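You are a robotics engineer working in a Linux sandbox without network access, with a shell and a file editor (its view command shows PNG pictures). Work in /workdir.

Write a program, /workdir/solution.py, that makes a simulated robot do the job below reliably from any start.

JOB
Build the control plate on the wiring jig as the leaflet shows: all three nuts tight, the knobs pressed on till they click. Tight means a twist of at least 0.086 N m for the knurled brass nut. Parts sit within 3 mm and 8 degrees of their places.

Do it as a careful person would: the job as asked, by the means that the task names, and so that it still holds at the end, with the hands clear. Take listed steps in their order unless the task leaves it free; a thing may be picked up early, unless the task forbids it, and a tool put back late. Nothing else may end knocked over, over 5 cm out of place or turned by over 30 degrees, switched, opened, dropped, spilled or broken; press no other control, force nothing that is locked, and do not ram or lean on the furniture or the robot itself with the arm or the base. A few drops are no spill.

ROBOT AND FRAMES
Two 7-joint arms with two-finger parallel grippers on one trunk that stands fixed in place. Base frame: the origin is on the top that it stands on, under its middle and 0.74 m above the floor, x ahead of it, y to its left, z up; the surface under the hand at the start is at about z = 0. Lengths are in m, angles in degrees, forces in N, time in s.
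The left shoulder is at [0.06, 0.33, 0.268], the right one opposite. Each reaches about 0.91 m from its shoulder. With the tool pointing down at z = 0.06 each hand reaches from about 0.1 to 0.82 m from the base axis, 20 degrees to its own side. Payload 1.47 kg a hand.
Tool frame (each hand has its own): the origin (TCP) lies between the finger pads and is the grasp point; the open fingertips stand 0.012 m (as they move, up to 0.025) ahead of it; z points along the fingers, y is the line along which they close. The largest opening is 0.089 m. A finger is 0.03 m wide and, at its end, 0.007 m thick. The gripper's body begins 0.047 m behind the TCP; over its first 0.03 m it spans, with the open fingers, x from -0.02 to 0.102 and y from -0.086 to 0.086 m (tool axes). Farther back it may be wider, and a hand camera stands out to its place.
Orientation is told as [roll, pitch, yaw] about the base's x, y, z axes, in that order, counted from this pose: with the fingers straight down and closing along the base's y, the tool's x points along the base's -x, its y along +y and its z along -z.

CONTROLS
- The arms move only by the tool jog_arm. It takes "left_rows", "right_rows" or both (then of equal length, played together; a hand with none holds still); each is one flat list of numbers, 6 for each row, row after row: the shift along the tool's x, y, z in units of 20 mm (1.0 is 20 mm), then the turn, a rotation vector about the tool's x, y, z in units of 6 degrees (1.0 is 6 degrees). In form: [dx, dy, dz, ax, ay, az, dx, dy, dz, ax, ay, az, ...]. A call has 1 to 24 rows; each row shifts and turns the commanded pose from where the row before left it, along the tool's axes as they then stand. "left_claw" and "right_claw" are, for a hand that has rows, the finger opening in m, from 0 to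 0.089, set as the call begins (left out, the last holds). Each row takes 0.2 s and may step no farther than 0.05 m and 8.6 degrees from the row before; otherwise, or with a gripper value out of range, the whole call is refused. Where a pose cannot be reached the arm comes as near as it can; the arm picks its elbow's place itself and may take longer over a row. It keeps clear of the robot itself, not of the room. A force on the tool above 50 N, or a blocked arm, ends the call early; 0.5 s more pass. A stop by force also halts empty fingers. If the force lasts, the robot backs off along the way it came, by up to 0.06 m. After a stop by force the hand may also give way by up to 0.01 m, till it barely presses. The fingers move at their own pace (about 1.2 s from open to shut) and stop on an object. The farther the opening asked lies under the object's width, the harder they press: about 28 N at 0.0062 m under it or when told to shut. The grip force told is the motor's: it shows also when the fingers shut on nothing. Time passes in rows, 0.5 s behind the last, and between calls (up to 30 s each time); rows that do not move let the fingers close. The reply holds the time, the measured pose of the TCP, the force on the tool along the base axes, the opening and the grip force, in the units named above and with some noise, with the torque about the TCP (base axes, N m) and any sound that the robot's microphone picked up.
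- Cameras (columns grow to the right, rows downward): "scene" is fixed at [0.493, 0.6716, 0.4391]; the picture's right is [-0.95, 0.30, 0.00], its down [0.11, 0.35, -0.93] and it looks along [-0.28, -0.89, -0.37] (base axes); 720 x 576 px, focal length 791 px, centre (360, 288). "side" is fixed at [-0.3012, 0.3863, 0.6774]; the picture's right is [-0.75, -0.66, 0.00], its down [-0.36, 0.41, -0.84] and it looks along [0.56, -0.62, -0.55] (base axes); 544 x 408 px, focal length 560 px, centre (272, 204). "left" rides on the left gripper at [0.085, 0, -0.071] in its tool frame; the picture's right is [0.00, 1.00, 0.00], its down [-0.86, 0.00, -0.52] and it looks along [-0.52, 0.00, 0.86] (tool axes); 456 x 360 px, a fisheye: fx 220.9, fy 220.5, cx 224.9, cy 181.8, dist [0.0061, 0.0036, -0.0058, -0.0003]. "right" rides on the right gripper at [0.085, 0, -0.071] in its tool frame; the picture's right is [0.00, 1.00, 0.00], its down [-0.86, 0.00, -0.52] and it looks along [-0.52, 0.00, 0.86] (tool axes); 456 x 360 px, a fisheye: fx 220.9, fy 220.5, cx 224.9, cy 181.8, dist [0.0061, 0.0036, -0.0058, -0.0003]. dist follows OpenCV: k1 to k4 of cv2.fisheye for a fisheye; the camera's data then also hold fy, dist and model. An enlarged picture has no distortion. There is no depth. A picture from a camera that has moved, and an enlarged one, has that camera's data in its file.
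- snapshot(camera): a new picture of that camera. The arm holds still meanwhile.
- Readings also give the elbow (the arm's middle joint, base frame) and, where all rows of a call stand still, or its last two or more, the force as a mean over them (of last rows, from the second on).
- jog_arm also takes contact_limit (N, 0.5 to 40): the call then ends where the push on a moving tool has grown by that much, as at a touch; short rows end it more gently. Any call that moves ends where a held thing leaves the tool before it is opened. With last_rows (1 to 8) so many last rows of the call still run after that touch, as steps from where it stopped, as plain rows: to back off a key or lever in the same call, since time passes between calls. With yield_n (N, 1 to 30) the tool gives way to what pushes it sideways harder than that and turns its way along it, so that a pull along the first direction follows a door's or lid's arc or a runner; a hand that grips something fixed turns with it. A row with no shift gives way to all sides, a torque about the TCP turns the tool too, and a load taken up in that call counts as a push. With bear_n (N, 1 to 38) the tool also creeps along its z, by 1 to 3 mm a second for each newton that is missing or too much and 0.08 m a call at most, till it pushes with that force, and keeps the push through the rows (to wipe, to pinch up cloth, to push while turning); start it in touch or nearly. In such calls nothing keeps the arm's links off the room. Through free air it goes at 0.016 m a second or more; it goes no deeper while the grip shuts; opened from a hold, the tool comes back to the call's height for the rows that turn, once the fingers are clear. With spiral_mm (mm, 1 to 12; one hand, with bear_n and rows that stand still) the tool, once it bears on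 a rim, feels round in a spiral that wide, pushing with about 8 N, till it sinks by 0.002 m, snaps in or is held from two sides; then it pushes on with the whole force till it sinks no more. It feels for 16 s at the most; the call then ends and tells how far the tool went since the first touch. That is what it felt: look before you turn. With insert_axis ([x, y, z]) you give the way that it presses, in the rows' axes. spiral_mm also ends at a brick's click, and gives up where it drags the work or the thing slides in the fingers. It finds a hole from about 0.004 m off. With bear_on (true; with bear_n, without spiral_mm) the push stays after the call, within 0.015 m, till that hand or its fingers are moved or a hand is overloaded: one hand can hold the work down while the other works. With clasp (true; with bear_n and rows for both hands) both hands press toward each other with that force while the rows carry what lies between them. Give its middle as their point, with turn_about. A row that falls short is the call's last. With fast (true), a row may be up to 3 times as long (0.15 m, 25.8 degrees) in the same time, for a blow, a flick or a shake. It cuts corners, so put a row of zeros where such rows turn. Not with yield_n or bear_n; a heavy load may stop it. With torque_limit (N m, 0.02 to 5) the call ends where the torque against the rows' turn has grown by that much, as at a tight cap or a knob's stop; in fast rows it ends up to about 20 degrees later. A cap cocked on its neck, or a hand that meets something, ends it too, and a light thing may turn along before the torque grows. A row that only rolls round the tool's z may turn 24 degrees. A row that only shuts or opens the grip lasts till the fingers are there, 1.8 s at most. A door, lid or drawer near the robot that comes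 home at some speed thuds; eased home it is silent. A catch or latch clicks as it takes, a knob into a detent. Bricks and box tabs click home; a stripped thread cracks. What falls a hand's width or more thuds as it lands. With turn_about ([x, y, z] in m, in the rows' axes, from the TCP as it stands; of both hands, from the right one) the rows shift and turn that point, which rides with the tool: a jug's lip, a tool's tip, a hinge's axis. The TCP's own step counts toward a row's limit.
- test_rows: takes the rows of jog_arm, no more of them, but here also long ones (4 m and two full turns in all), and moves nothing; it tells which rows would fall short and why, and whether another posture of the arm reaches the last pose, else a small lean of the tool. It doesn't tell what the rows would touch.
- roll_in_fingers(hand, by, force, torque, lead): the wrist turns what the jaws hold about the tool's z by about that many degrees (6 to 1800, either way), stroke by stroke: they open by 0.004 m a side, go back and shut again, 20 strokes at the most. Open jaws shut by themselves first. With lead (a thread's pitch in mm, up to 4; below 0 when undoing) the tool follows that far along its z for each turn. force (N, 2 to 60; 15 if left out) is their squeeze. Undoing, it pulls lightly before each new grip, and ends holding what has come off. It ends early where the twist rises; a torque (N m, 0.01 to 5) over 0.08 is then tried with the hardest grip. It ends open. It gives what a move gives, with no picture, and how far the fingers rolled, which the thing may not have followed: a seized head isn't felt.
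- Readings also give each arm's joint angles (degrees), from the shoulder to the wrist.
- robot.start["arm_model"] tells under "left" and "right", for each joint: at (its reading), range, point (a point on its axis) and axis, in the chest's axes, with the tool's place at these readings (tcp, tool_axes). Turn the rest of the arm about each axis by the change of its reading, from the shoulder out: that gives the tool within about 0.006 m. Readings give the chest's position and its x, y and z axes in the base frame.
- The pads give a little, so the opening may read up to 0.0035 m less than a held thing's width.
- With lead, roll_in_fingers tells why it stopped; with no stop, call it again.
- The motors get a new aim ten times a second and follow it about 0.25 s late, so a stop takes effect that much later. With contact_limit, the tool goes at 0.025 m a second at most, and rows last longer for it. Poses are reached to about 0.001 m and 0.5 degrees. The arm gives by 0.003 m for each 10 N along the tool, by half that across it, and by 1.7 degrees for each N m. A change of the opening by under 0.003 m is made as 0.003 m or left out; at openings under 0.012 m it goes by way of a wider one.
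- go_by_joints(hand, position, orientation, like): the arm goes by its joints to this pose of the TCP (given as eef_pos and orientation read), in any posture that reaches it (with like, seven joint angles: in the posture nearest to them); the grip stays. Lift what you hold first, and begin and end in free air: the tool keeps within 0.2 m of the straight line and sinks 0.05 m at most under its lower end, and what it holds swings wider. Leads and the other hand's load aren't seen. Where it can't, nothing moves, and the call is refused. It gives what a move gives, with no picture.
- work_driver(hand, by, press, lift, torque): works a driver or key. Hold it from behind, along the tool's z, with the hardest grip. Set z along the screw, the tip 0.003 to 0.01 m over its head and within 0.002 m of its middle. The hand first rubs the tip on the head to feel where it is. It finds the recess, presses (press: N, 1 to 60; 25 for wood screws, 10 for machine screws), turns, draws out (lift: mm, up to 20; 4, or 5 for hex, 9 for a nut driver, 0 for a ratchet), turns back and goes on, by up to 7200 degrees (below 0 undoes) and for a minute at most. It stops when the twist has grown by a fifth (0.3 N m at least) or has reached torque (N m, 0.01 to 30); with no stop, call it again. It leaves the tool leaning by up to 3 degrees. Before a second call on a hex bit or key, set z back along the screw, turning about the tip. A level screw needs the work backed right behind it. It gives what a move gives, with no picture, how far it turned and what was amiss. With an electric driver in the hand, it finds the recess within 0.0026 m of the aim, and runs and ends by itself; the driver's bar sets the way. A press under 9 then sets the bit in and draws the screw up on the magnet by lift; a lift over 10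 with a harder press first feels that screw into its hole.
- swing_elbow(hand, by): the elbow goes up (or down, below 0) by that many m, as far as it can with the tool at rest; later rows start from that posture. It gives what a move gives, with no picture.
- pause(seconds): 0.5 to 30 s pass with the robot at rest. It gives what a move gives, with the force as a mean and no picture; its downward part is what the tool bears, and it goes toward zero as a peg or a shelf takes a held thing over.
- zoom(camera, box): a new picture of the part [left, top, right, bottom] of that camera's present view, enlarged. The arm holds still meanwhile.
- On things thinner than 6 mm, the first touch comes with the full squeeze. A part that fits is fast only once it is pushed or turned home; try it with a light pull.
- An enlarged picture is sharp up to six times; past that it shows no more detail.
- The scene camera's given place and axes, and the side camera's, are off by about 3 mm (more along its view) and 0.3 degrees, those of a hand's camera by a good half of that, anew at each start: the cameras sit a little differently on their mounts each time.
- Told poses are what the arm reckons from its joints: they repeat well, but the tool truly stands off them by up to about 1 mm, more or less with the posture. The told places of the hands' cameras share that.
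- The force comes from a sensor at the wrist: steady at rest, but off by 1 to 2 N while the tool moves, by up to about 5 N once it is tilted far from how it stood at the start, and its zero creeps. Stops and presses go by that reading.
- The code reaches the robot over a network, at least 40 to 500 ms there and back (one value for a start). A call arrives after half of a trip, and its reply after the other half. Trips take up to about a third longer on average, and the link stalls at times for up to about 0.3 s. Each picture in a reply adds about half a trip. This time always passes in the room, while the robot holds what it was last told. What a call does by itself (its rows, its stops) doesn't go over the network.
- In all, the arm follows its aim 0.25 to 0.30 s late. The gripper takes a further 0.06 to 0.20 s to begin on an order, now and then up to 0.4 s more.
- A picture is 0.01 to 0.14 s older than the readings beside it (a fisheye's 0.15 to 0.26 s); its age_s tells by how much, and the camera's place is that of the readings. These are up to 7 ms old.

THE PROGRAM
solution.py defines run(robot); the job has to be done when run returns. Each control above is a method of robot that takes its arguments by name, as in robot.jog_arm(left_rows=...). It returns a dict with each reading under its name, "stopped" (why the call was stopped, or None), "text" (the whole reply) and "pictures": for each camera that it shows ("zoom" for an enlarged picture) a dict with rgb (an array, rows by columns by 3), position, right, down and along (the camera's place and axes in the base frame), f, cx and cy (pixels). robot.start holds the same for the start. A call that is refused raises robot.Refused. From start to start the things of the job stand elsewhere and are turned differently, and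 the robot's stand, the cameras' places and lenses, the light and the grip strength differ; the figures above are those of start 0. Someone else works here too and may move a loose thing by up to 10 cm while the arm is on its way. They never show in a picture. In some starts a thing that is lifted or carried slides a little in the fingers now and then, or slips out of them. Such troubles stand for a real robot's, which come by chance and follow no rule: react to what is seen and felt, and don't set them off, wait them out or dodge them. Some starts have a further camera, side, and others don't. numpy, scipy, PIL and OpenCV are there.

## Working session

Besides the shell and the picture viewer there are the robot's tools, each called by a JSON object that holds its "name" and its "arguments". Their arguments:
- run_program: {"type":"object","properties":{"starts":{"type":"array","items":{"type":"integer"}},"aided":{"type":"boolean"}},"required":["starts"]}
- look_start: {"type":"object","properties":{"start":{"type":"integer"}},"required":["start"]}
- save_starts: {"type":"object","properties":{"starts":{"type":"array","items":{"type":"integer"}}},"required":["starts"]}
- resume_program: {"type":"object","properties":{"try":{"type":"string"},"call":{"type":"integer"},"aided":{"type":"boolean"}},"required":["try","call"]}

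Start 0 reads:
clock: 0.0
left_eef_pos: [0.4616, -0.0314, 0.2816]
left_orientation: [0.0, 0.0, 0.0]
left_force: [0.0, 0.0, 0.0]
left_ft_torque: [0.0, 0.0, 0.0]
left_width: 0.0889
left_finger_force: 0.1
left_joint angles: [33.9, 12.4, 9.1, 92.9, -2.0, 74.8, -136.6]
left_elbow: [0.1488, 0.2602, 0.5428]
right_eef_pos: [0.3131, -0.3409, 0.3098]
right_orientation: [0.0, 0.0, 0.0]
right_force: [0.0, 0.0, 0.0]
right_ft_torque: [0.0, 0.0, 0.0]
right_width: 0.0889
right_finger_force: 0.1
right_joint angles: [-65.6, -63.0, 35.3, 137.8, 31.4, 98.8, 137.5]
right_elbow: [-0.012, -0.097, 0.4389]
chest position: [-0.0, -0.0, 0.268]
chest axes: [[1.0, 0.0004, 0.0], [-0.0004, 1.0, 0.0], [0.0, 0.0, 1.0]]
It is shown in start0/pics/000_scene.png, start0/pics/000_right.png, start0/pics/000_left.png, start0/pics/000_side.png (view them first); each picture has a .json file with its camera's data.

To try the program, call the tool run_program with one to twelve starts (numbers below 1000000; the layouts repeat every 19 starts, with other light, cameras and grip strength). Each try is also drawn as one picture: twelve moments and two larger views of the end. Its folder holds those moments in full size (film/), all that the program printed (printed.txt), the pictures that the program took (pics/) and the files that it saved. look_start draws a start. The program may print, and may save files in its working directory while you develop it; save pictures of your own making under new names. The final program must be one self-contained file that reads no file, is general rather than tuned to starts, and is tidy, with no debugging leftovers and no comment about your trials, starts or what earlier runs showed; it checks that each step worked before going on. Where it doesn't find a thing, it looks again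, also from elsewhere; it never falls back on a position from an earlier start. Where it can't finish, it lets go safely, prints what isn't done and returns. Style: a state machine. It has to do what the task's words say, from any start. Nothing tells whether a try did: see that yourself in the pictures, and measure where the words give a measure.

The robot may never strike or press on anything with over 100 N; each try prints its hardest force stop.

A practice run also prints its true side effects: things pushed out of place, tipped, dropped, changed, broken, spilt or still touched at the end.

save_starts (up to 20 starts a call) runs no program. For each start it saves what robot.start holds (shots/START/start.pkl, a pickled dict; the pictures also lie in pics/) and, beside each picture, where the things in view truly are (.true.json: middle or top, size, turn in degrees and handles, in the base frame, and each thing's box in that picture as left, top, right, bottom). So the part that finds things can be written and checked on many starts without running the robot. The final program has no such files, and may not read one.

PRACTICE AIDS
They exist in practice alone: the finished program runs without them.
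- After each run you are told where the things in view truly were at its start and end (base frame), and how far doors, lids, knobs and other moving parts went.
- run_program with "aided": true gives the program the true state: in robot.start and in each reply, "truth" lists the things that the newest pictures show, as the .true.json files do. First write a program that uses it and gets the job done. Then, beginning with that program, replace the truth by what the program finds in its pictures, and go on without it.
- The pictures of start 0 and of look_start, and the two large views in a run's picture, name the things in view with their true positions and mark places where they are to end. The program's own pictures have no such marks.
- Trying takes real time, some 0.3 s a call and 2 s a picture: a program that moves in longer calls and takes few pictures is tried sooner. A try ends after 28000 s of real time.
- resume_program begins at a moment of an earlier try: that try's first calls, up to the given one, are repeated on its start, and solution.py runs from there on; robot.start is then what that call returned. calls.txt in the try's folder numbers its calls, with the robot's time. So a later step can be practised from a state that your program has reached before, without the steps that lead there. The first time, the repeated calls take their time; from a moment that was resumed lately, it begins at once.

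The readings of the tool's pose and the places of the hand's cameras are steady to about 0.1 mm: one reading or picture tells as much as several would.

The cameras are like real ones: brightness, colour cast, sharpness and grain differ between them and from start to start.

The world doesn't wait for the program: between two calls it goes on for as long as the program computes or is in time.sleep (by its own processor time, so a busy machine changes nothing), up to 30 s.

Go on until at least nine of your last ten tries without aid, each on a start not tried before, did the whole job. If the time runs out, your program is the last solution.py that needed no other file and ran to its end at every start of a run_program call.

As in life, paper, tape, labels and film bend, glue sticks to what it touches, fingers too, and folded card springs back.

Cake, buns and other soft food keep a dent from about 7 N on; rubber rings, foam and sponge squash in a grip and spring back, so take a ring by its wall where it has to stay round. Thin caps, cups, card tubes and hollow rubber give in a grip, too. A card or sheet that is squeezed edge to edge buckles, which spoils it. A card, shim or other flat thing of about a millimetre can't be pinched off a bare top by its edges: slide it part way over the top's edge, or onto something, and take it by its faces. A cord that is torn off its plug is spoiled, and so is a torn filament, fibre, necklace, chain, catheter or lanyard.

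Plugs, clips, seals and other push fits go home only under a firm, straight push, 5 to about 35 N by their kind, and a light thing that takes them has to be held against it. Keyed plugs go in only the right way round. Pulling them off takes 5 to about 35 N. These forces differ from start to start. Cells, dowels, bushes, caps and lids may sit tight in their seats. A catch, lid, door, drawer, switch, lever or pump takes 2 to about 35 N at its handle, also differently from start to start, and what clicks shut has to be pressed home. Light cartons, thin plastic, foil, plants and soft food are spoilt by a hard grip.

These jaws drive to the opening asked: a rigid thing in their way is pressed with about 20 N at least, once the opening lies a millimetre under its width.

```bash
cd /workdir; ls -laR . | head -50; cat start0/pics/*.json; nproc; free -g; python3 -c "import cv2, scipy, numpy; print(cv2.__version__, scipy.__version__, numpy.__version__)"
```

```text
.:
total 16
drwxr-xr-x  4 agent agent 4096 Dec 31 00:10 .
drwxr-xr-x 22 root  root  4096 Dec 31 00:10 ..
drwxr-xr-x  2 agent agent 4096 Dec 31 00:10 pics
drwxr-xr-x  3 agent agent 4096 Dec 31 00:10 start0

./pics:
total 8
drwxr-xr-x 2 agent agent 4096 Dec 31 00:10 .
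drwxr-xr-x 4 agent agent 4096 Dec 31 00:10 ..

./start0:
total 12
drwxr-xr-x 3 agent agent 4096 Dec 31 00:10 .
drwxr-xr-x 4 agent agent 4096 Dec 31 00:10 ..
drwxr-xr-x 2 agent agent 4096 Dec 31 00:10 pics

./start0/pics:
total 1396
drwxr-xr-x 2 agent agent   4096 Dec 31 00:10 .
drwxr-xr-x 3 agent agent   4096 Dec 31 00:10 ..
-rw-r--r-- 1 agent agent    271 Jan  1  1970 000_left.json
-rw-r--r-- 1 agent agent 262356 Jan  1  1970 000_left.png
-rw-r--r-- 1 agent agent    273 Jan  1  1970 000_right.json
-rw-r--r-- 1 agent agent 236154 Jan  1  1970 000_right.png
-rw-r--r-- 1 agent agent    196 Jan  1  1970 000_scene.json
-rw-r--r-- 1 agent agent 557490 Jan  1  1970 000_scene.png
-rw-r--r-- 1 agent agent    197 Jan  1  1970 000_side.json
-rw-r--r-- 1 agent agent 336273 Jan  1  1970 000_side.png
{"position": [0.3774, -0.031, 0.3514], "right": [0.0001, 1.0, -0.0], "down": [0.8553, -0.0001, 0.5183], "along": [0.5183, -0.0001, -0.8553], "f": 220.9, "cx": 224.9, "cy": 181.8, "fy": 220.5, "dist": [0.0061, 0.0036, -0.0058, -0.0003], "model": "fisheye", "age_s": 0.174}{"position": [0.2278, -0.3403, 0.3803], "right": [0.0002, 1.0, 0.0003], "down": [0.8558, -0.0003, 0.5174], "along": [0.5174, 0.0002, -0.8558], "f": 220.9, "cx": 224.9, "cy": 181.8, "fy": 220.5, "dist": [0.0061, 0.0036, -0.0058, -0.0003], "model": "fisheye", "age_s": 0.171}{"position": [0.493, 0.6716, 0.4391], "right": [-0.9539, 0.3002, 0.0], "down": [0.1117, 0.355, -0.9282], "along": [-0.2786, -0.8854, -0.3721], "f": 791.3, "cx": 360.0, "cy": 288.0, "age_s": 0.091}{"position": [-0.3012, 0.3863, 0.6774], "right": [-0.747, -0.6648, 0.0], "down": [-0.365, 0.4101, -0.8358], "along": [0.5557, -0.6244, -0.549], "f": 560.5, "cx": 272.0, "cy": 204.0, "age_s": 0.051}2
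               total        used        free      shared  buff/cache   available
Mem:               3           0           3           0           0           3
Swap:              0           0           0
4.12.0 1.16.1 2.3.5
```

View /workdir/start0/pics/000_scene.png

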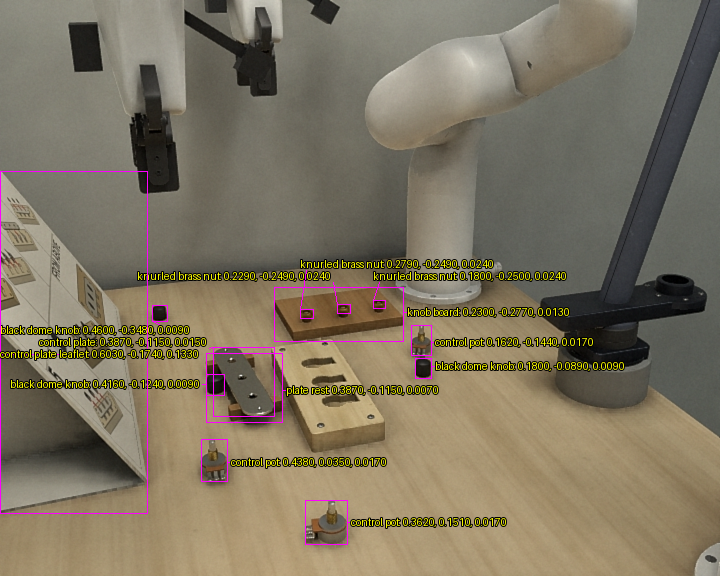

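View /workdir/start0/pics/000_right.png

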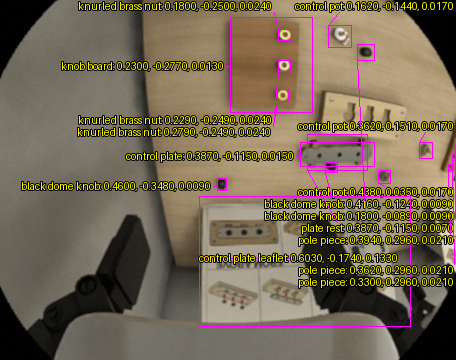

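View /workdir/start0/pics/000_left.png

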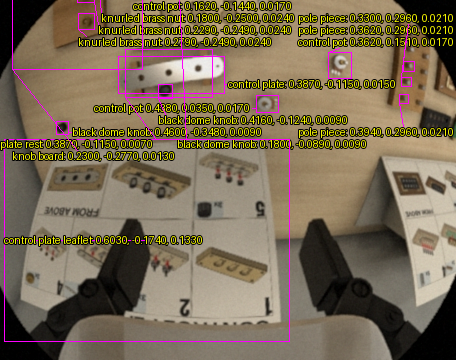

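View /workdir/start0/pics/000_side.png

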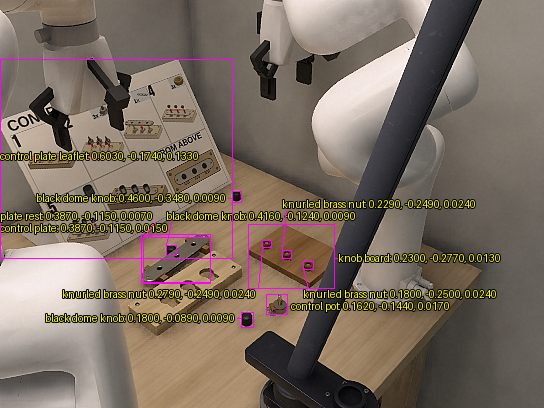

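{"name": "save_starts", "arguments": {"starts": [0,1,2,3,4,5,6,7,8,9,10,11,12,13,14,15,16,17,18]}}

```text
shots/0: start.pkl, pics/000_scene.true.json, pics/000_right.true.json, pics/000_left.true.json, pics/000_side.true.json
shots/1: start.pkl, pics/000_scene.true.json, pics/000_right.true.json, pics/000_left.true.json, pics/000_side.true.json
shots/2: start.pkl, pics/000_scene.true.json, pics/000_right.true.json, pics/000_left.true.json, pics/000_side.true.json
shots/3: start.pkl, pics/000_scene.true.json, pics/000_right.true.json, pics/000_left.true.json, pics/000_side.true.json
shots/4: start.pkl, pics/000_scene.true.json, pics/000_right.true.json, pics/000_left.true.json, pics/000_side.true.json
shots/5: start.pkl, pics/000_scene.true.json, pics/000_right.true.json, pics/000_left.true.json, pics/000_side.true.json
shots/6: start.pkl, pics/000_scene.true.json, pics/000_right.true.json, pics/000_left.true.json, pics/000_side.true.json
shots/7: start.pkl, pics/000_scene.true.json, pics/000_right.true.json, pics/000_left.true.json, pics/000_side.true.json
shots/8: start.pkl, pics/000_scene.true.json, pics/000_right.true.json, pics/000_left.true.json, pics/000_side.true.json
shots/9: start.pkl, pics/000_scene.true.json, pics/000_right.true.json, pics/000_left.true.json, pics/000_side.true.json
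shots/10: start.pkl, pics/000_scene.true.json, pics/000_right.true.json, pics/000_left.true.json, pics/000_side.true.json
shots/11: start.pkl, pics/000_scene.true.json, pics/000_right.true.json, pics/000_left.true.json, pics/000_side.true.json
shots/12: start.pkl, pics/000_scene.true.json, pics/000_right.true.json, pics/000_left.true.json, pics/000_side.true.json
shots/13: start.pkl, pics/000_scene.true.json, pics/000_right.true.json, pics/000_left.true.json, pics/000_side.true.json
shots/14: start.pkl, pics/000_scene.true.json, pics/000_right.true.json, pics/000_left.true.json, pics/000_side.true.json
shots/15: start.pkl, pics/000_scene.true.json, pics/000_right.true.json, pics/000_left.true.json, pics/000_side.true.json
shots/16: start.pkl, pics/000_scene.true.json, pics/000_right.true.json, pics/000_left.true.json, pics/000_side.true.json
shots/17: start.pkl, pics/000_scene.true.json, pics/000_right.true.json, pics/000_left.true.json, pics/000_side.true.json
shots/18: start.pkl, pics/000_scene.true.json, pics/000_right.true.json, pics/000_left.true.json, pics/000_side.true.json
```

```bash
cd /workdir; ls -R shots/0; cat shots/0/pics/000_scene.true.json; echo; cat shots/0/pics/000_left.true.json; python3 -c "
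import pickle
d=pickle.load(open('shots/0/start.pkl','rb'))
for k,v in d.items():
    if k=='pictures':
        for c,p in v.items(): print(c,{a:(b if a!='rgb' else b.shape) for a,b in p.items()})
    else: print(k,':',v)
"
```

```text
shots/0:
pics
start.pkl

shots/0/pics:
000_left.json
000_left.png
000_left.true.json
000_right.json
000_right.png
000_right.true.json
000_scene.json
000_scene.png
000_scene.true.json
000_side.json
000_side.png
000_side.true.json
{"time_s": 0.0, "things": [{"name": "control pot", "centre": [0.162, -0.144, 0.017], "size": [0.024, 0.034, 0.034], "yaw": 150.0, "tilt": 0, "foot_top_z": [0.0, 0.034], "box": [411, 325, 431, 355]}, {"name": "control pot", "centre": [0.438, 0.035, 0.017], "size": [0.024, 0.034, 0.034], "yaw": 178.0, "tilt": 0, "foot_top_z": [0.0, 0.034], "box": [201, 439, 227, 481]}, {"name": "control pot", "centre": [0.362, 0.151, 0.017], "size": [0.024, 0.034, 0.034], "yaw": 81.0, "tilt": 0, "foot_top_z": [0.0, 0.034], "box": [305, 500, 347, 544]}, {"name": "control plate", "centre": [0.387, -0.115, 0.015], "size": [0.166, 0.034, 0.002], "yaw": -85.0, "tilt": 0, "foot_top_z": [0.014, 0.017], "box": [213, 347, 274, 416]}, {"name": "knurled brass nut", "centre": [0.18, -0.25, 0.024], "size": [0.017, 0.016, 0.006], "yaw": 91.0, "tilt": 0, "foot_top_z": [0.021, 0.027], "box": [373, 300, 385, 308]}, {"name": "black dome knob", "centre": [0.416, -0.124, 0.009], "size": [0.019, 0.018, 0.018], "yaw": -134.0, "tilt": 0, "foot_top_z": [0.0, 0.018], "box": [206, 374, 224, 395]}, {"name": "knurled brass nut", "centre": [0.229, -0.249, 0.024], "size": [0.017, 0.016, 0.006], "yaw": 91.0, "tilt": 0, "foot_top_z": [0.021, 0.027], "box": [337, 304, 350, 313]}, {"name": "black dome knob", "centre": [0.46, -0.348, 0.009], "size": [0.019, 0.018, 0.018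], "yaw": -23.0, "tilt": 0, "foot_top_z": [0.0, 0.018], "box": [152, 305, 167, 321]}, {"name": "knurled brass nut", "centre": [0.279, -0.249, 0.024], "size": [0.017, 0.016, 0.006], "yaw": 91.0, "tilt": 0, "foot_top_z": [0.021, 0.027], "box": [300, 309, 313, 318]}, {"name": "black dome knob", "centre": [0.18, -0.089, 0.009], "size": [0.019, 0.018, 0.018], "yaw": 29.0, "tilt": 0, "foot_top_z": [0.0, 0.018], "box": [415, 358, 431, 378]}, {"name": "control plate leaflet", "centre": [0.603, -0.174, 0.133], "size": [0.42, 0.193, 0.265], "yaw": -88.0, "tilt": 0, "foot_top_z": [0.0, 0.265], "box": [0, 171, 147, 513]}, {"name": "plate rest", "centre": [0.387, -0.115, 0.007], "size": [0.122, 0.056, 0.014], "yaw": -85.0, "tilt": 0, "foot_top_z": [0.0, 0.014], "box": [206, 353, 282, 422]}, {"name": "knob board", "centre": [0.23, -0.277, 0.013], "size": [0.11, 0.15, 0.025], "yaw": -89.0, "tilt": 0, "foot_top_z": [0.0, 0.025], "box": [274, 287, 403, 341]}, {"name": "pole piece", "centre": [0.394, 0.296, 0.021], "size": [0.01, 0.01, 0.02], "yaw": -90.0, "tilt": 0, "foot_top_z": [0.011, 0.031]}, {"name": "pole piece", "centre": [0.362, 0.296, 0.021], "size": [0.01, 0.01, 0.02], "yaw": -90.0, "tilt": 0, "foot_top_z": [0.011, 0.031]}, {"name": "pole piece", "centre": [0.33, 0.296, 0.021], "size": [0.01, 0.01, 0.02], "yaw": -90.0, "tilt": 0, "foot_top_z": [0.011, 0.031]}]}
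{"time_s": 0.0, "things": [{"name": "control pot", "centre": [0.162, -0.144, 0.017], "size": [0.024, 0.034, 0.034], "yaw": 150.0, "tilt": 0, "foot_top_z": [0.0, 0.034], "box": [133, -64, 168, -41]}, {"name": "control pot", "centre": [0.438, 0.035, 0.017], "size": [0.024, 0.034, 0.034], "yaw": 178.0, "tilt": 0, "foot_top_z": [0.0, 0.034], "box": [256, 95, 278, 112]}, {"name": "control pot", "centre": [0.362, 0.151, 0.017], "size": [0.024, 0.034, 0.034], "yaw": 81.0, "tilt": 0, "foot_top_z": [0.0, 0.034], "box": [328, 52, 351, 78]}, {"name": "control plate", "centre": [0.387, -0.115, 0.015], "size": [0.166, 0.034, 0.002], "yaw": -85.0, "tilt": 0, "foot_top_z": [0.014, 0.017], "box": [118, 56, 224, 93]}, {"name": "knurled brass nut", "centre": [0.18, -0.25, 0.024], "size": [0.017, 0.016, 0.006], "yaw": 91.0, "tilt": 0, "foot_top_z": [0.021, 0.027], "box": [77, -39, 97, -22]}, {"name": "black dome knob", "centre": [0.416, -0.124, 0.009], "size": [0.019, 0.018, 0.018], "yaw": -134.0, "tilt": 0, "foot_top_z": [0.0, 0.018], "box": [158, 84, 172, 98]}, {"name": "knurled brass nut", "centre": [0.229, -0.249, 0.024], "size": [0.017, 0.016, 0.006], "yaw": 91.0, "tilt": 0, "foot_top_z": [0.021, 0.027], "box": [77, -13, 94, 2]}, {"name": "black dome knob", "centre": [0.46, -0.348, 0.009], "size": [0.019, 0.018, 0.018], "yaw": -23.0, "tilt": 0, "foot_top_z": [0.0, 0.018], "box": [56, 121, 68, 134]}, {"name": "knurled brass nut", "centre": [0.279, -0.249, 0.024], "size": [0.017, 0.016, 0.006], "yaw": 91.0, "tilt": 0, "foot_top_z": [0.021, 0.027], "box": [78, 13, 94, 29]}, {"name": "black dome knob", "centre": [0.18, -0.089, 0.009], "size": [0.019, 0.018, 0.018], "yaw": 29.0, "tilt": 0, "foot_top_z": [0.0, 0.018], "box": [177, -57, 195, -42]}, {"name": "control plate leaflet", "centre":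 [0.603, -0.174, 0.133], "size": [0.42, 0.193, 0.265], "yaw": -88.0, "tilt": 0, "foot_top_z": [0.0, 0.265], "box": [4, 139, 289, 341]}, {"name": "plate rest", "centre": [0.387, -0.115, 0.007], "size": [0.122, 0.056, 0.014], "yaw": -85.0, "tilt": 0, "foot_top_z": [0.0, 0.014], "box": [125, 49, 212, 97]}, {"name": "knob board", "centre": [0.23, -0.277, 0.013], "size": [0.11, 0.15, 0.025], "yaw": -89.0, "tilt": 0, "foot_top_z": [0.0, 0.025], "box": [12, -56, 142, 69]}, {"name": "pole piece", "centre": [0.394, 0.296, 0.021], "size": [0.01, 0.01, 0.02], "yaw": -90.0, "tilt": 0, "foot_top_z": [0.011, 0.031], "box": [399, 94, 408, 103]}, {"name": "pole piece", "centre": [0.362, 0.296, 0.021], "size": [0.01, 0.01, 0.02], "yaw": -90.0, "tilt": 0, "foot_top_z": [0.011, 0.031], "box": [401, 77, 411, 86]}, {"name": "pole piece", "centre": [0.33, 0.296, 0.021], "size": [0.01, 0.01, 0.02], "yaw": -90.0, "tilt": 0, "foot_top_z": [0.011, 0.031], "box": [403, 61, 414, 71]}]}stopped : None
text : clock: 0.0
left_eef_pos: [0.4616, -0.0314, 0.2816]
left_orientation: [0.0, 0.0, 0.0]
left_force: [0.0, 0.0, 0.0]
left_ft_torque: [0.0, 0.0, 0.0]
left_width: 0.0889
left_finger_force: 0.1
left_joint angles: [33.9, 12.4, 9.1, 92.9, -2.0, 74.8, -136.6]
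left_elbow: [0.1488, 0.2602, 0.5428]
right_eef_pos: [0.3131, -0.3409, 0.3098]
right_orientation: [0.0, 0.0, 0.0]
right_force: [0.0, 0.0, 0.0]
right_ft_torque: [0.0, 0.0, 0.0]
right_width: 0.0889
right_finger_force: 0.1
right_joint angles: [-65.6, -63.0, 35.3, 137.8, 31.4, 98.8, 137.5]
right_elbow: [-0.012, -0.097, 0.4389]
chest position: [-0.0, -0.0, 0.268]
chest axes: [[1.0, 0.0004, 0.0], [-0.0004, 1.0, 0.0], [0.0, 0.0, 1.0]]
clock : 0.0
left_eef_pos : [0.4616, -0.0314, 0.2816]
left_orientation : [0.0, 0.0, 0.0]
left_force : [0.0, 0.0, 0.0]
left_ft_torque : [0.0, 0.0, 0.0]
left_width : 0.0889
left_finger_force : 0.1
left_joint angles : [33.9, 12.4, 9.1, 92.9, -2.0, 74.8, -136.6]
left_elbow : [0.1488, 0.2602, 0.5428]
right_eef_pos : [0.3131, -0.3409, 0.3098]
right_orientation : [0.0, 0.0, 0.0]
right_force : [0.0, 0.0, 0.0]
right_ft_torque : [0.0, 0.0, 0.0]
right_width : 0.0889
right_finger_force : 0.1
right_joint angles : [-65.6, -63.0, 35.3, 137.8, 31.4, 98.8, 137.5]
right_elbow : [-0.012, -0.097, 0.4389]
chest position : [-0.0, -0.0, 0.268]
chest axes : [[1.0, 0.0004, 0.0], [-0.0004, 1.0, 0.0], [0.0, 0.0, 1.0]]
scene {'position': array([0.493 , 0.6716, 0.4391]), 'right': array([-0.9539,  0.3002,  0.    ]), 'down': array([ 0.1117,  0.355 , -0.9282]), 'along': array([-0.2786, -0.8854, -0.3721]), 'f': 791.3, 'cx': 360.0, 'cy': 288.0, 'age_s': 0.091, 'rgb': (576, 720, 3)}
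right {'position': array([ 0.2278, -0.3403,  0.3803]), 'right': array([2.e-04, 1.e+00, 3.e-04]), 'down': array([ 8.558e-01, -3.000e-04,  5.174e-01]), 'along': array([ 5.174e-01,  2.000e-04, -8.558e-01]), 'f': 220.9, 'cx': 224.9, 'cy': 181.8, 'fy': 220.5, 'dist': array([ 0.0061,  0.0036, -0.0058, -0.0003]), 'model': 'fisheye', 'age_s': 0.171, 'rgb': (360, 456, 3)}
left {'position': array([ 0.3774, -0.031 ,  0.3514]), 'right': array([ 1.e-04,  1.e+00, -0.e+00]), 'down': array([ 8.553e-01, -1.000e-04,  5.183e-01]), 'along': array([ 5.183e-01, -1.000e-04, -8.553e-01]), 'f': 220.9, 'cx': 224.9, 'cy': 181.8, 'fy': 220.5, 'dist': array([ 0.0061,  0.0036, -0.0058, -0.0003]), 'model': 'fisheye', 'age_s': 0.174, 'rgb': (360, 456, 3)}
side {'position': array([-0.3012,  0.3863,  0.6774]), 'right': array([-0.747 , -0.6648,  0.    ]), 'down': array([-0.365 ,  0.4101, -0.8358]), 'along': array([ 0.5557, -0.6244, -0.549 ]), 'f': 560.5, 'cx': 272.0, 'cy': 204.0, 'age_s': 0.051, 'rgb': (408, 544, 3)}
arm_model : {'left': {'at': [33.94, 12.41, 9.14, 92.9, -2.05, 74.85, -136.58], 'range': [[-175.0, 175.0], [-116.0, 118.0], [-175.0, 175.0], [-3.0, 181.0], [-175.0, 175.0], [-95.0, 178.0], [-175.0, 175.0]], 'point': [[0.06, 0.33, 0.0], [0.06, 0.33, 0.0], [0.1122, 0.2949, 0.2862], [0.1496, 0.2597, 0.2751], [0.4064, 0.0206, 0.2603], [0.4064, 0.0206, 0.2603], [0.4616, -0.0316, 0.1633]], 'axis': [[0.0, 0.0, -1.0], [0.5583, 0.8296, 0.0], [-0.1782, 0.12, -0.9767], [0.6799, 0.7325, -0.0341], [-0.7014, 0.6632, 0.2613], [0.6871, 0.7266, 0.0003], [-0.0003, -0.0002, 1.0]], 'slides': [False, False, False, False, False, False, False], 'tcp': [0.4617, -0.0316, 0.0135], 'tool_axes': [[-1.0, -0.0003, -0.0003], [-0.0003, 1.0, 0.0002], [0.0003, 0.0002, -1.0]]}, 'right': {'at': [-65.6, -62.99, 35.26, 137.82, 31.36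, 98.78, 137.48], 'range': [[-175.0, 175.0], [-116.0, 118.0], [-175.0, 175.0], [-3.0, 181.0], [-175.0, 175.0], [-95.0, 178.0], [-175.0, 175.0]], 'point': [[0.06, -0.33, 0.0], [0.06, -0.33, 0.0], [-0.0478, -0.0923, 0.1331], [-0.0122, -0.0975, 0.1713], [0.2572, -0.2897, 0.2887], [0.2572, -0.2897, 0.2887], [0.3132, -0.3411, 0.1917]], 'axis': [[0.0, 0.0, 1.0], [0.9107, 0.413, 0.0], [-0.368, 0.8114, 0.4542], [0.6354, 0.576, -0.5143], [0.7285, -0.668, 0.1519], [0.6758, 0.7371, 0.0], [-0.0005, 0.0005, -1.0]], 'slides': [False, False, False, False, False, False, False], 'tcp': [0.3131, -0.341, 0.0419], 'tool_axes': [[-1.0, -0.0001, 0.0005], [-0.0001, 1.0, 0.0005], [-0.0005, 0.0005, -1.0]]}}
```

View /workdir/shots/0/pics/000_scene.png

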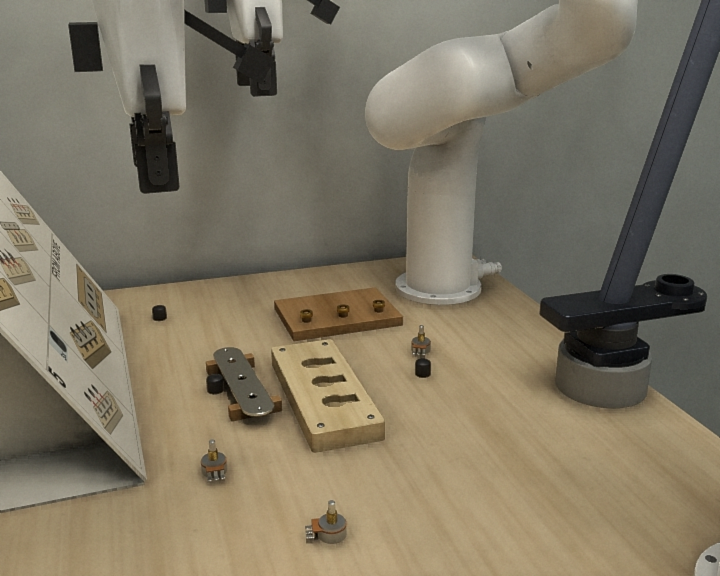

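```bash
cd /workdir; mkdir -p dev view; cat > dev/mont.py <<'E'
import cv2, numpy as np, sys
def mont(files, out, cols, scale=1.0, labels=None):
    ims=[cv2.imread(f) if isinstance(f,str) else f for f in files]
    h=max(i.shape[0] for i in ims); w=max(i.shape[1] for i in ims)
    rows=(len(ims)+cols-1)//cols
    M=np.zeros((rows*h,cols*w,3),np.uint8)
    for k,i in enumerate(ims):
        i=i.copy()
        if labels: cv2.putText(i,str(labels[k]),(5,22),cv2.FONT_HERSHEY_SIMPLEX,0.7,(0,255,255),2)
        M[(k//cols)*h:(k//cols)*h+i.shape[0],(k%cols)*w:(k%cols)*w+i.shape[1]]=i
    if scale!=1: M=cv2.resize(M,None,fx=scale,fy=scale,interpolation=cv2.INTER_AREA if scale<1 else cv2.INTER_CUBIC)
    cv2.imwrite(out,M)
E
cd dev; python3 -c "
from mont import *
mont([f'../shots/{i}/pics/000_scene.png' for i in range(1,10)],'../view/m1.png',3,0.85,list(range(1,10)))
mont([f'../shots/{i}/pics/000_scene.png' for i in range(10,19)],'../view/m2.png',3,0.85,list(range(10,19)))
"
cd ..; python3 -c "
import json,glob,pickle
for s in range(19):
    T={}
    for f in glob.glob(f'shots/{s}/pics/*.true.json'):
        for t in json.load(open(f))['things']:
            T[(t['name'],tuple(t['centre']))]=t
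    d=pickle.load(open(f'shots/{s}/start.pkl','rb'))
    print('==',s,'L',d['left_eef_pos'],d['left_orientation'],'R',d['right_eef_pos'],d['right_orientation'],'chest',d['chest position'],d['chest axes'][0], 'scene',d['pictures']['scene']['position'], list(d['pictures']))
    if s<4:
      for k in sorted(T): print('   ',k,T[k]['size'],T[k]['yaw'],T[k]['tilt'],{a:b for a,b in T[k].items() if a not in ('name','centre','size','yaw','tilt','box','foot_top_z')})
"
```

```text
== 0 L [0.4616, -0.0314, 0.2816] [0.0, 0.0, 0.0] R [0.3131, -0.3409, 0.3098] [0.0, 0.0, 0.0] chest [-0.0, -0.0, 0.268] [1.0, 0.0004, 0.0] scene [0.493  0.6716 0.4391] ['scene', 'right', 'left', 'side']
    ('black dome knob', (0.18, -0.089, 0.009)) [0.019, 0.018, 0.018] 29.0 0 {}
    ('black dome knob', (0.416, -0.124, 0.009)) [0.019, 0.018, 0.018] -134.0 0 {}
    ('black dome knob', (0.46, -0.348, 0.009)) [0.019, 0.018, 0.018] -23.0 0 {}
    ('control plate', (0.387, -0.115, 0.015)) [0.166, 0.034, 0.002] -85.0 0 {}
    ('control plate leaflet', (0.603, -0.174, 0.133)) [0.42, 0.193, 0.265] -88.0 0 {}
    ('control pot', (0.162, -0.144, 0.017)) [0.024, 0.034, 0.034] 150.0 0 {}
    ('control pot', (0.362, 0.151, 0.017)) [0.024, 0.034, 0.034] 81.0 0 {}
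    ('control pot', (0.438, 0.035, 0.017)) [0.024, 0.034, 0.034] 178.0 0 {}
    ('knob board', (0.23, -0.277, 0.013)) [0.11, 0.15, 0.025] -89.0 0 {}
    ('knurled brass nut', (0.18, -0.25, 0.024)) [0.017, 0.016, 0.006] 91.0 0 {}
    ('knurled brass nut', (0.229, -0.249, 0.024)) [0.017, 0.016, 0.006] 91.0 0 {}
    ('knurled brass nut', (0.279, -0.249, 0.024)) [0.017, 0.016, 0.006] 91.0 0 {}
    ('plate rest', (0.387, -0.115, 0.007)) [0.122, 0.056, 0.014] -85.0 0 {}
    ('pole piece', (0.33, 0.296, 0.021)) [0.01, 0.01, 0.02] -90.0 0 {}
    ('pole piece', (0.362, 0.296, 0.021)) [0.01, 0.01, 0.02] -90.0 0 {}
    ('pole piece', (0.394, 0.296, 0.021)) [0.01, 0.01, 0.02] -90.0 0 {}
== 1 L [0.5127, 0.0333, 0.2414] [0.0, 0.0, 0.1] R [0.3687, -0.3922, 0.3247] [-0.1, -0.1, 0.1] chest [0.0001, -0.0001, 0.2681] [1.0, 0.0004, 0.0] scene [0.2034 0.7479 0.399 ] ['scene', 'right', 'left', 'side']
    ('black dome knob', (0.227, -0.285, 0.023)) [0.019, 0.018, 0.018] -147.0 0 {}
    ('black dome knob', (0.246, -0.135, 0.009)) [0.019, 0.018, 0.018] 102.0 0 {}
    ('black dome knob', (0.428, 0.036, 0.009)) [0.019, 0.018, 0.018] 29.0 180 {}
    ('control plate', (0.4, -0.093, 0.015)) [0.166, 0.034, 0.002] -82.0 0 {}
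    ('control plate leaflet', (0.61, -0.045, 0.133)) [0.42, 0.193, 0.265] -94.0 0 {}
    ('control pot', (0.104, 0.114, 0.017)) [0.024, 0.034, 0.034] -168.0 0 {}
    ('control pot', (0.274, 0.169, 0.017)) [0.024, 0.034, 0.034] 87.0 0 {}
    ('control pot', (0.378, 0.194, 0.017)) [0.024, 0.034, 0.034] 52.0 0 {}
    ('knob board', (0.226, -0.278, 0.013)) [0.11, 0.15, 0.025] -93.0 0 {}
    ('knurled brass nut', (0.178, -0.247, 0.024)) [0.017, 0.016, 0.006] 87.0 0 {}
    ('knurled brass nut', (0.228, -0.25, 0.024)) [0.017, 0.016, 0.006] 87.0 0 {}
    ('knurled brass nut', (0.278, -0.252, 0.024)) [0.017, 0.016, 0.006] 87.0 0 {}
    ('plate rest', (0.4, -0.093, 0.007)) [0.122, 0.056, 0.014] -82.0 0 {}
    ('pole piece', (0.33, 0.296, 0.021)) [0.01, 0.01, 0.02] -90.0 0 {}
    ('pole piece', (0.362, 0.296, 0.021)) [0.01, 0.01, 0.02] -90.0 0 {}
    ('pole piece', (0.394, 0.296, 0.021)) [0.01, 0.01, 0.02] -90.0 0 {}
== 2 L [0.3897, 0.0375, 0.3187] [0.0, 0.0, 0.1] R [0.4812, -0.4093, 0.2895] [0.1, 0.0, -0.1] chest [0.0001, 0.0001, 0.2682] [1.0, 0.0004, 0.0] scene [0.2927 0.6956 0.3067] ['scene', 'right', 'left', 'side']
    ('black dome knob', (0.168, -0.081, 0.009)) [0.019, 0.018, 0.018] -66.0 0 {}
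    ('black dome knob', (0.415, -0.391, 0.009)) [0.019, 0.018, 0.018] 142.0 0 {}
    ('black dome knob', (0.422, 0.011, 0.009)) [0.019, 0.018, 0.018] 149.0 90 {}
    ('control plate', (0.401, -0.08, 0.015)) [0.166, 0.034, 0.002] -97.0 0 {}
    ('control plate leaflet', (0.583, -0.059, 0.133)) [0.42, 0.193, 0.265] -91.0 0 {}
    ('control pot', (0.189, 0.064, 0.017)) [0.024, 0.034, 0.034] 96.0 0 {}
    ('control pot', (0.28, 0.113, 0.017)) [0.024, 0.034, 0.034] -38.0 0 {}
    ('control pot', (0.351, 0.098, 0.017)) [0.024, 0.034, 0.034] 17.0 0 {}
    ('knob board', (0.24, -0.267, 0.013)) [0.11, 0.15, 0.025] -118.0 0 {}
    ('knurled brass nut', (0.21, -0.218, 0.024)) [0.017, 0.016, 0.006] 62.0 0 {}
    ('knurled brass nut', (0.254, -0.242, 0.024)) [0.017, 0.016, 0.006] 62.0 0 {}
    ('knurled brass nut', (0.297, -0.266, 0.024)) [0.017, 0.016, 0.006] 62.0 0 {}
    ('plate rest', (0.401, -0.08, 0.007)) [0.122, 0.056, 0.014] -97.0 0 {}
    ('pole piece', (0.33, 0.296, 0.021)) [0.01, 0.01, 0.02] -90.0 0 {}
    ('pole piece', (0.362, 0.296, 0.021)) [0.01, 0.01, 0.02] -90.0 0 {}
    ('pole piece', (0.394, 0.296, 0.021)) [0.01, 0.01, 0.02] -90.0 0 {}
== 3 L [0.3902, 0.0303, 0.3273] [0.0, 0.0, 0.0] R [0.3694, -0.3856, 0.3072] [0.0, 0.0, 0.1] chest [0.0001, -0.0, 0.268] [1.0, 0.0004, 0.0] scene [-0.0967 -0.0164  0.7902] ['scene', 'right', 'left', 'side']
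    ('black dome knob', (0.183, -0.271, 0.009)) [0.019, 0.018, 0.018] 71.0 0 {}
    ('black dome knob', (0.37, -0.042, 0.009)) [0.019, 0.018, 0.018] -160.0 0 {}
    ('black dome knob', (0.376, 0.064, 0.009)) [0.019, 0.018, 0.018] 150.0 0 {}
    ('control plate', (0.41, -0.025, 0.015)) [0.166, 0.034, 0.002] -67.0 0 {}
    ('control plate leaflet', (0.596, -0.051, 0.133)) [0.42, 0.193, 0.265] -95.0 0 {}
    ('control pot', (0.285, 0.051, 0.017)) [0.024, 0.034, 0.034] 150.0 0 {}
    ('control pot', (0.294, 0.17, 0.017)) [0.024, 0.034, 0.034] 45.0 0 {}
    ('control pot', (0.386, 0.171, 0.017)) [0.024, 0.034, 0.034] -154.0 0 {}
    ('knob board', (0.347, -0.311, 0.013)) [0.11, 0.15, 0.025] -88.0 0 {}
    ('knurled brass nut', (0.296, -0.284, 0.024)) [0.017, 0.016, 0.006] 92.0 0 {}
    ('knurled brass nut', (0.346, -0.283, 0.024)) [0.017, 0.016, 0.006] 92.0 0 {}
    ('knurled brass nut', (0.396, -0.282, 0.024)) [0.017, 0.016, 0.006] 92.0 0 {}
    ('plate rest', (0.41, -0.024, 0.007)) [0.122, 0.056, 0.014] -67.0 0 {}
    ('pole piece', (0.33, 0.296, 0.021)) [0.01, 0.01, 0.02] -90.0 0 {}
    ('pole piece', (0.362, 0.296, 0.021)) [0.01, 0.01, 0.02] -90.0 0 {}
    ('pole piece', (0.394, 0.296, 0.021)) [0.01, 0.01, 0.02] -90.0 0 {}
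== 4 L [0.4606, 0.0483, 0.2508] [0.0, 0.0, 0.1] R [0.3961, -0.3404, 0.3403] [0.0, -0.1, 0.1] chest [-0.0001, -0.0001, 0.2679] [1.0, 0.0004, 0.0] scene [0.5957 0.997  0.5368] ['scene', 'right', 'left', 'side']
== 5 L [0.4629, -0.0166, 0.3279] [0.0, 0.0, 0.0] R [0.3707, -0.3837, 0.3026] [0.0, 0.0, -0.1] chest [0.0001, 0.0, 0.2679] [1.0, 0.0, 0.0] scene [0.395  0.6381 0.3238] ['scene', 'right', 'left', 'side']
== 6 L [0.4623, 0.018, 0.3167] [0.0, 0.1, 0.1] R [0.402, -0.312, 0.2741] [0.0, -0.1, 0.0] chest [-0.0001, -0.0001, 0.268] [1.0, 0.0004, 0.0] scene [0.1245 0.7032 0.3413] ['scene', 'right', 'left', 'side']
== 7 L [0.459, -0.0622, 0.2555] [0.0, 0.0, 0.0] R [0.306, -0.3909, 0.2597] [0.0, 0.0, 0.0] chest [-0.0002, 0.0002, 0.268] [1.0, 0.0, 0.0] scene [0.5183 0.5976 0.3164] ['scene', 'right', 'left', 'side']
== 8 L [0.4622, -0.0237, 0.3133] [0.0, 0.1, 0.1] R [0.3524, -0.3637, 0.3505] [-0.2, 0.0, 0.0] chest [0.0, -0.0001, 0.2683] [1.0, 0.0004, 0.0] scene [0.2111 0.6745 0.4708] ['scene', 'right', 'left', 'side']
== 9 L [0.3872, -0.058, 0.3043] [0.0, 0.0, 0.0] R [0.4556, -0.487, 0.3357] [0.1, 0.0, 0.0] chest [-0.0001, -0.0001, 0.268] [1.0, 0.0004, 0.0] scene [0.1043 0.6353 0.3289] ['scene', 'right', 'left', 'side']
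== 10 L [0.4624, -0.0149, 0.3182] [0.0, 0.0, 0.0] R [0.2999, -0.3524, 0.2761] [0.1, 0.0, -0.1] chest [0.0002, 0.0001, 0.2679] [1.0, 0.0004, 0.0] scene [0.3368 0.7037 0.4144] ['scene', 'right', 'left', 'side']
== 11 L [0.3898, -0.0414, 0.2984] [-0.1, 0.1, 0.2] R [0.3096, -0.3912, 0.3278] [0.0, 0.0, -0.1] chest [-0.0, 0.0, 0.2679] [1.0, 0.0, 0.0] scene [0.1626 0.6974 0.3881] ['scene', 'right', 'left', 'side']
== 12 L [0.4626, -0.015, 0.3001] [0.0, 0.0, 0.1] R [0.2767, -0.3704, 0.3334] [0.0, 0.0, 0.1] chest [-0.0, 0.0001, 0.2679] [1.0, 0.0004, 0.0] scene [0.3173 0.6805 0.3939] ['scene', 'right', 'left', 'side']
== 13 L [0.4887, -0.0354, 0.221] [0.0, 0.0, 0.0] R [0.2563, -0.3854, 0.2945] [0.0, 0.0, 0.0] chest [-0.0002, -0.0001, 0.2681] [1.0, 0.0004, 0.0] scene [0.5029 0.9773 0.4485] ['scene', 'right', 'left', 'side']
== 14 L [0.4624, -0.0181, 0.34] [0.0, 0.0, 0.2] R [0.3817, -0.4064, 0.351] [0.0, 0.0, 0.0] chest [-0.0001, 0.0001, 0.2679] [1.0, 0.0004, 0.0] scene [0.4783 0.6828 0.418 ] ['scene', 'right', 'left', 'side']
== 15 L [0.5349, 0.0107, 0.2666] [0.1, -0.2, 0.0] R [0.3044, -0.3832, 0.3018] [0.0, 0.0, 0.0] chest [0.0, -0.0001, 0.268] [1.0, 0.0, 0.0] scene [0.5129 0.6401 0.4199] ['scene', 'right', 'left', 'side']
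== 16 L [0.519, 0.0255, 0.3011] [0.0, 0.0, 0.0] R [0.3515, -0.3006, 0.2521] [0.0, 0.0, 0.1] chest [-0.0001, 0.0002, 0.268] [1.0, 0.0004, 0.0] scene [0.0581 0.6159 0.4438] ['scene', 'right', 'left', 'side']
== 17 L [0.5106, -0.0024, 0.3191] [-0.1, 0.0, 0.1] R [0.3112, -0.3422, 0.2848] [-0.3, 0.2, 0.0] chest [0.0, -0.0001, 0.2679] [1.0, 0.0004, 0.0] scene [0.525  0.6416 0.5004] ['scene', 'right', 'left', 'side']
== 18 L [0.4629, 0.0261, 0.2629] [0.0, -0.1, 0.2] R [0.4135, -0.3666, 0.2798] [0.0, -0.1, 0.1] chest [0.0, -0.0001, 0.2678] [1.0, 0.0004, 0.0] scene [0.1368 0.716  0.3612] ['scene', 'right', 'left', 'side']
```

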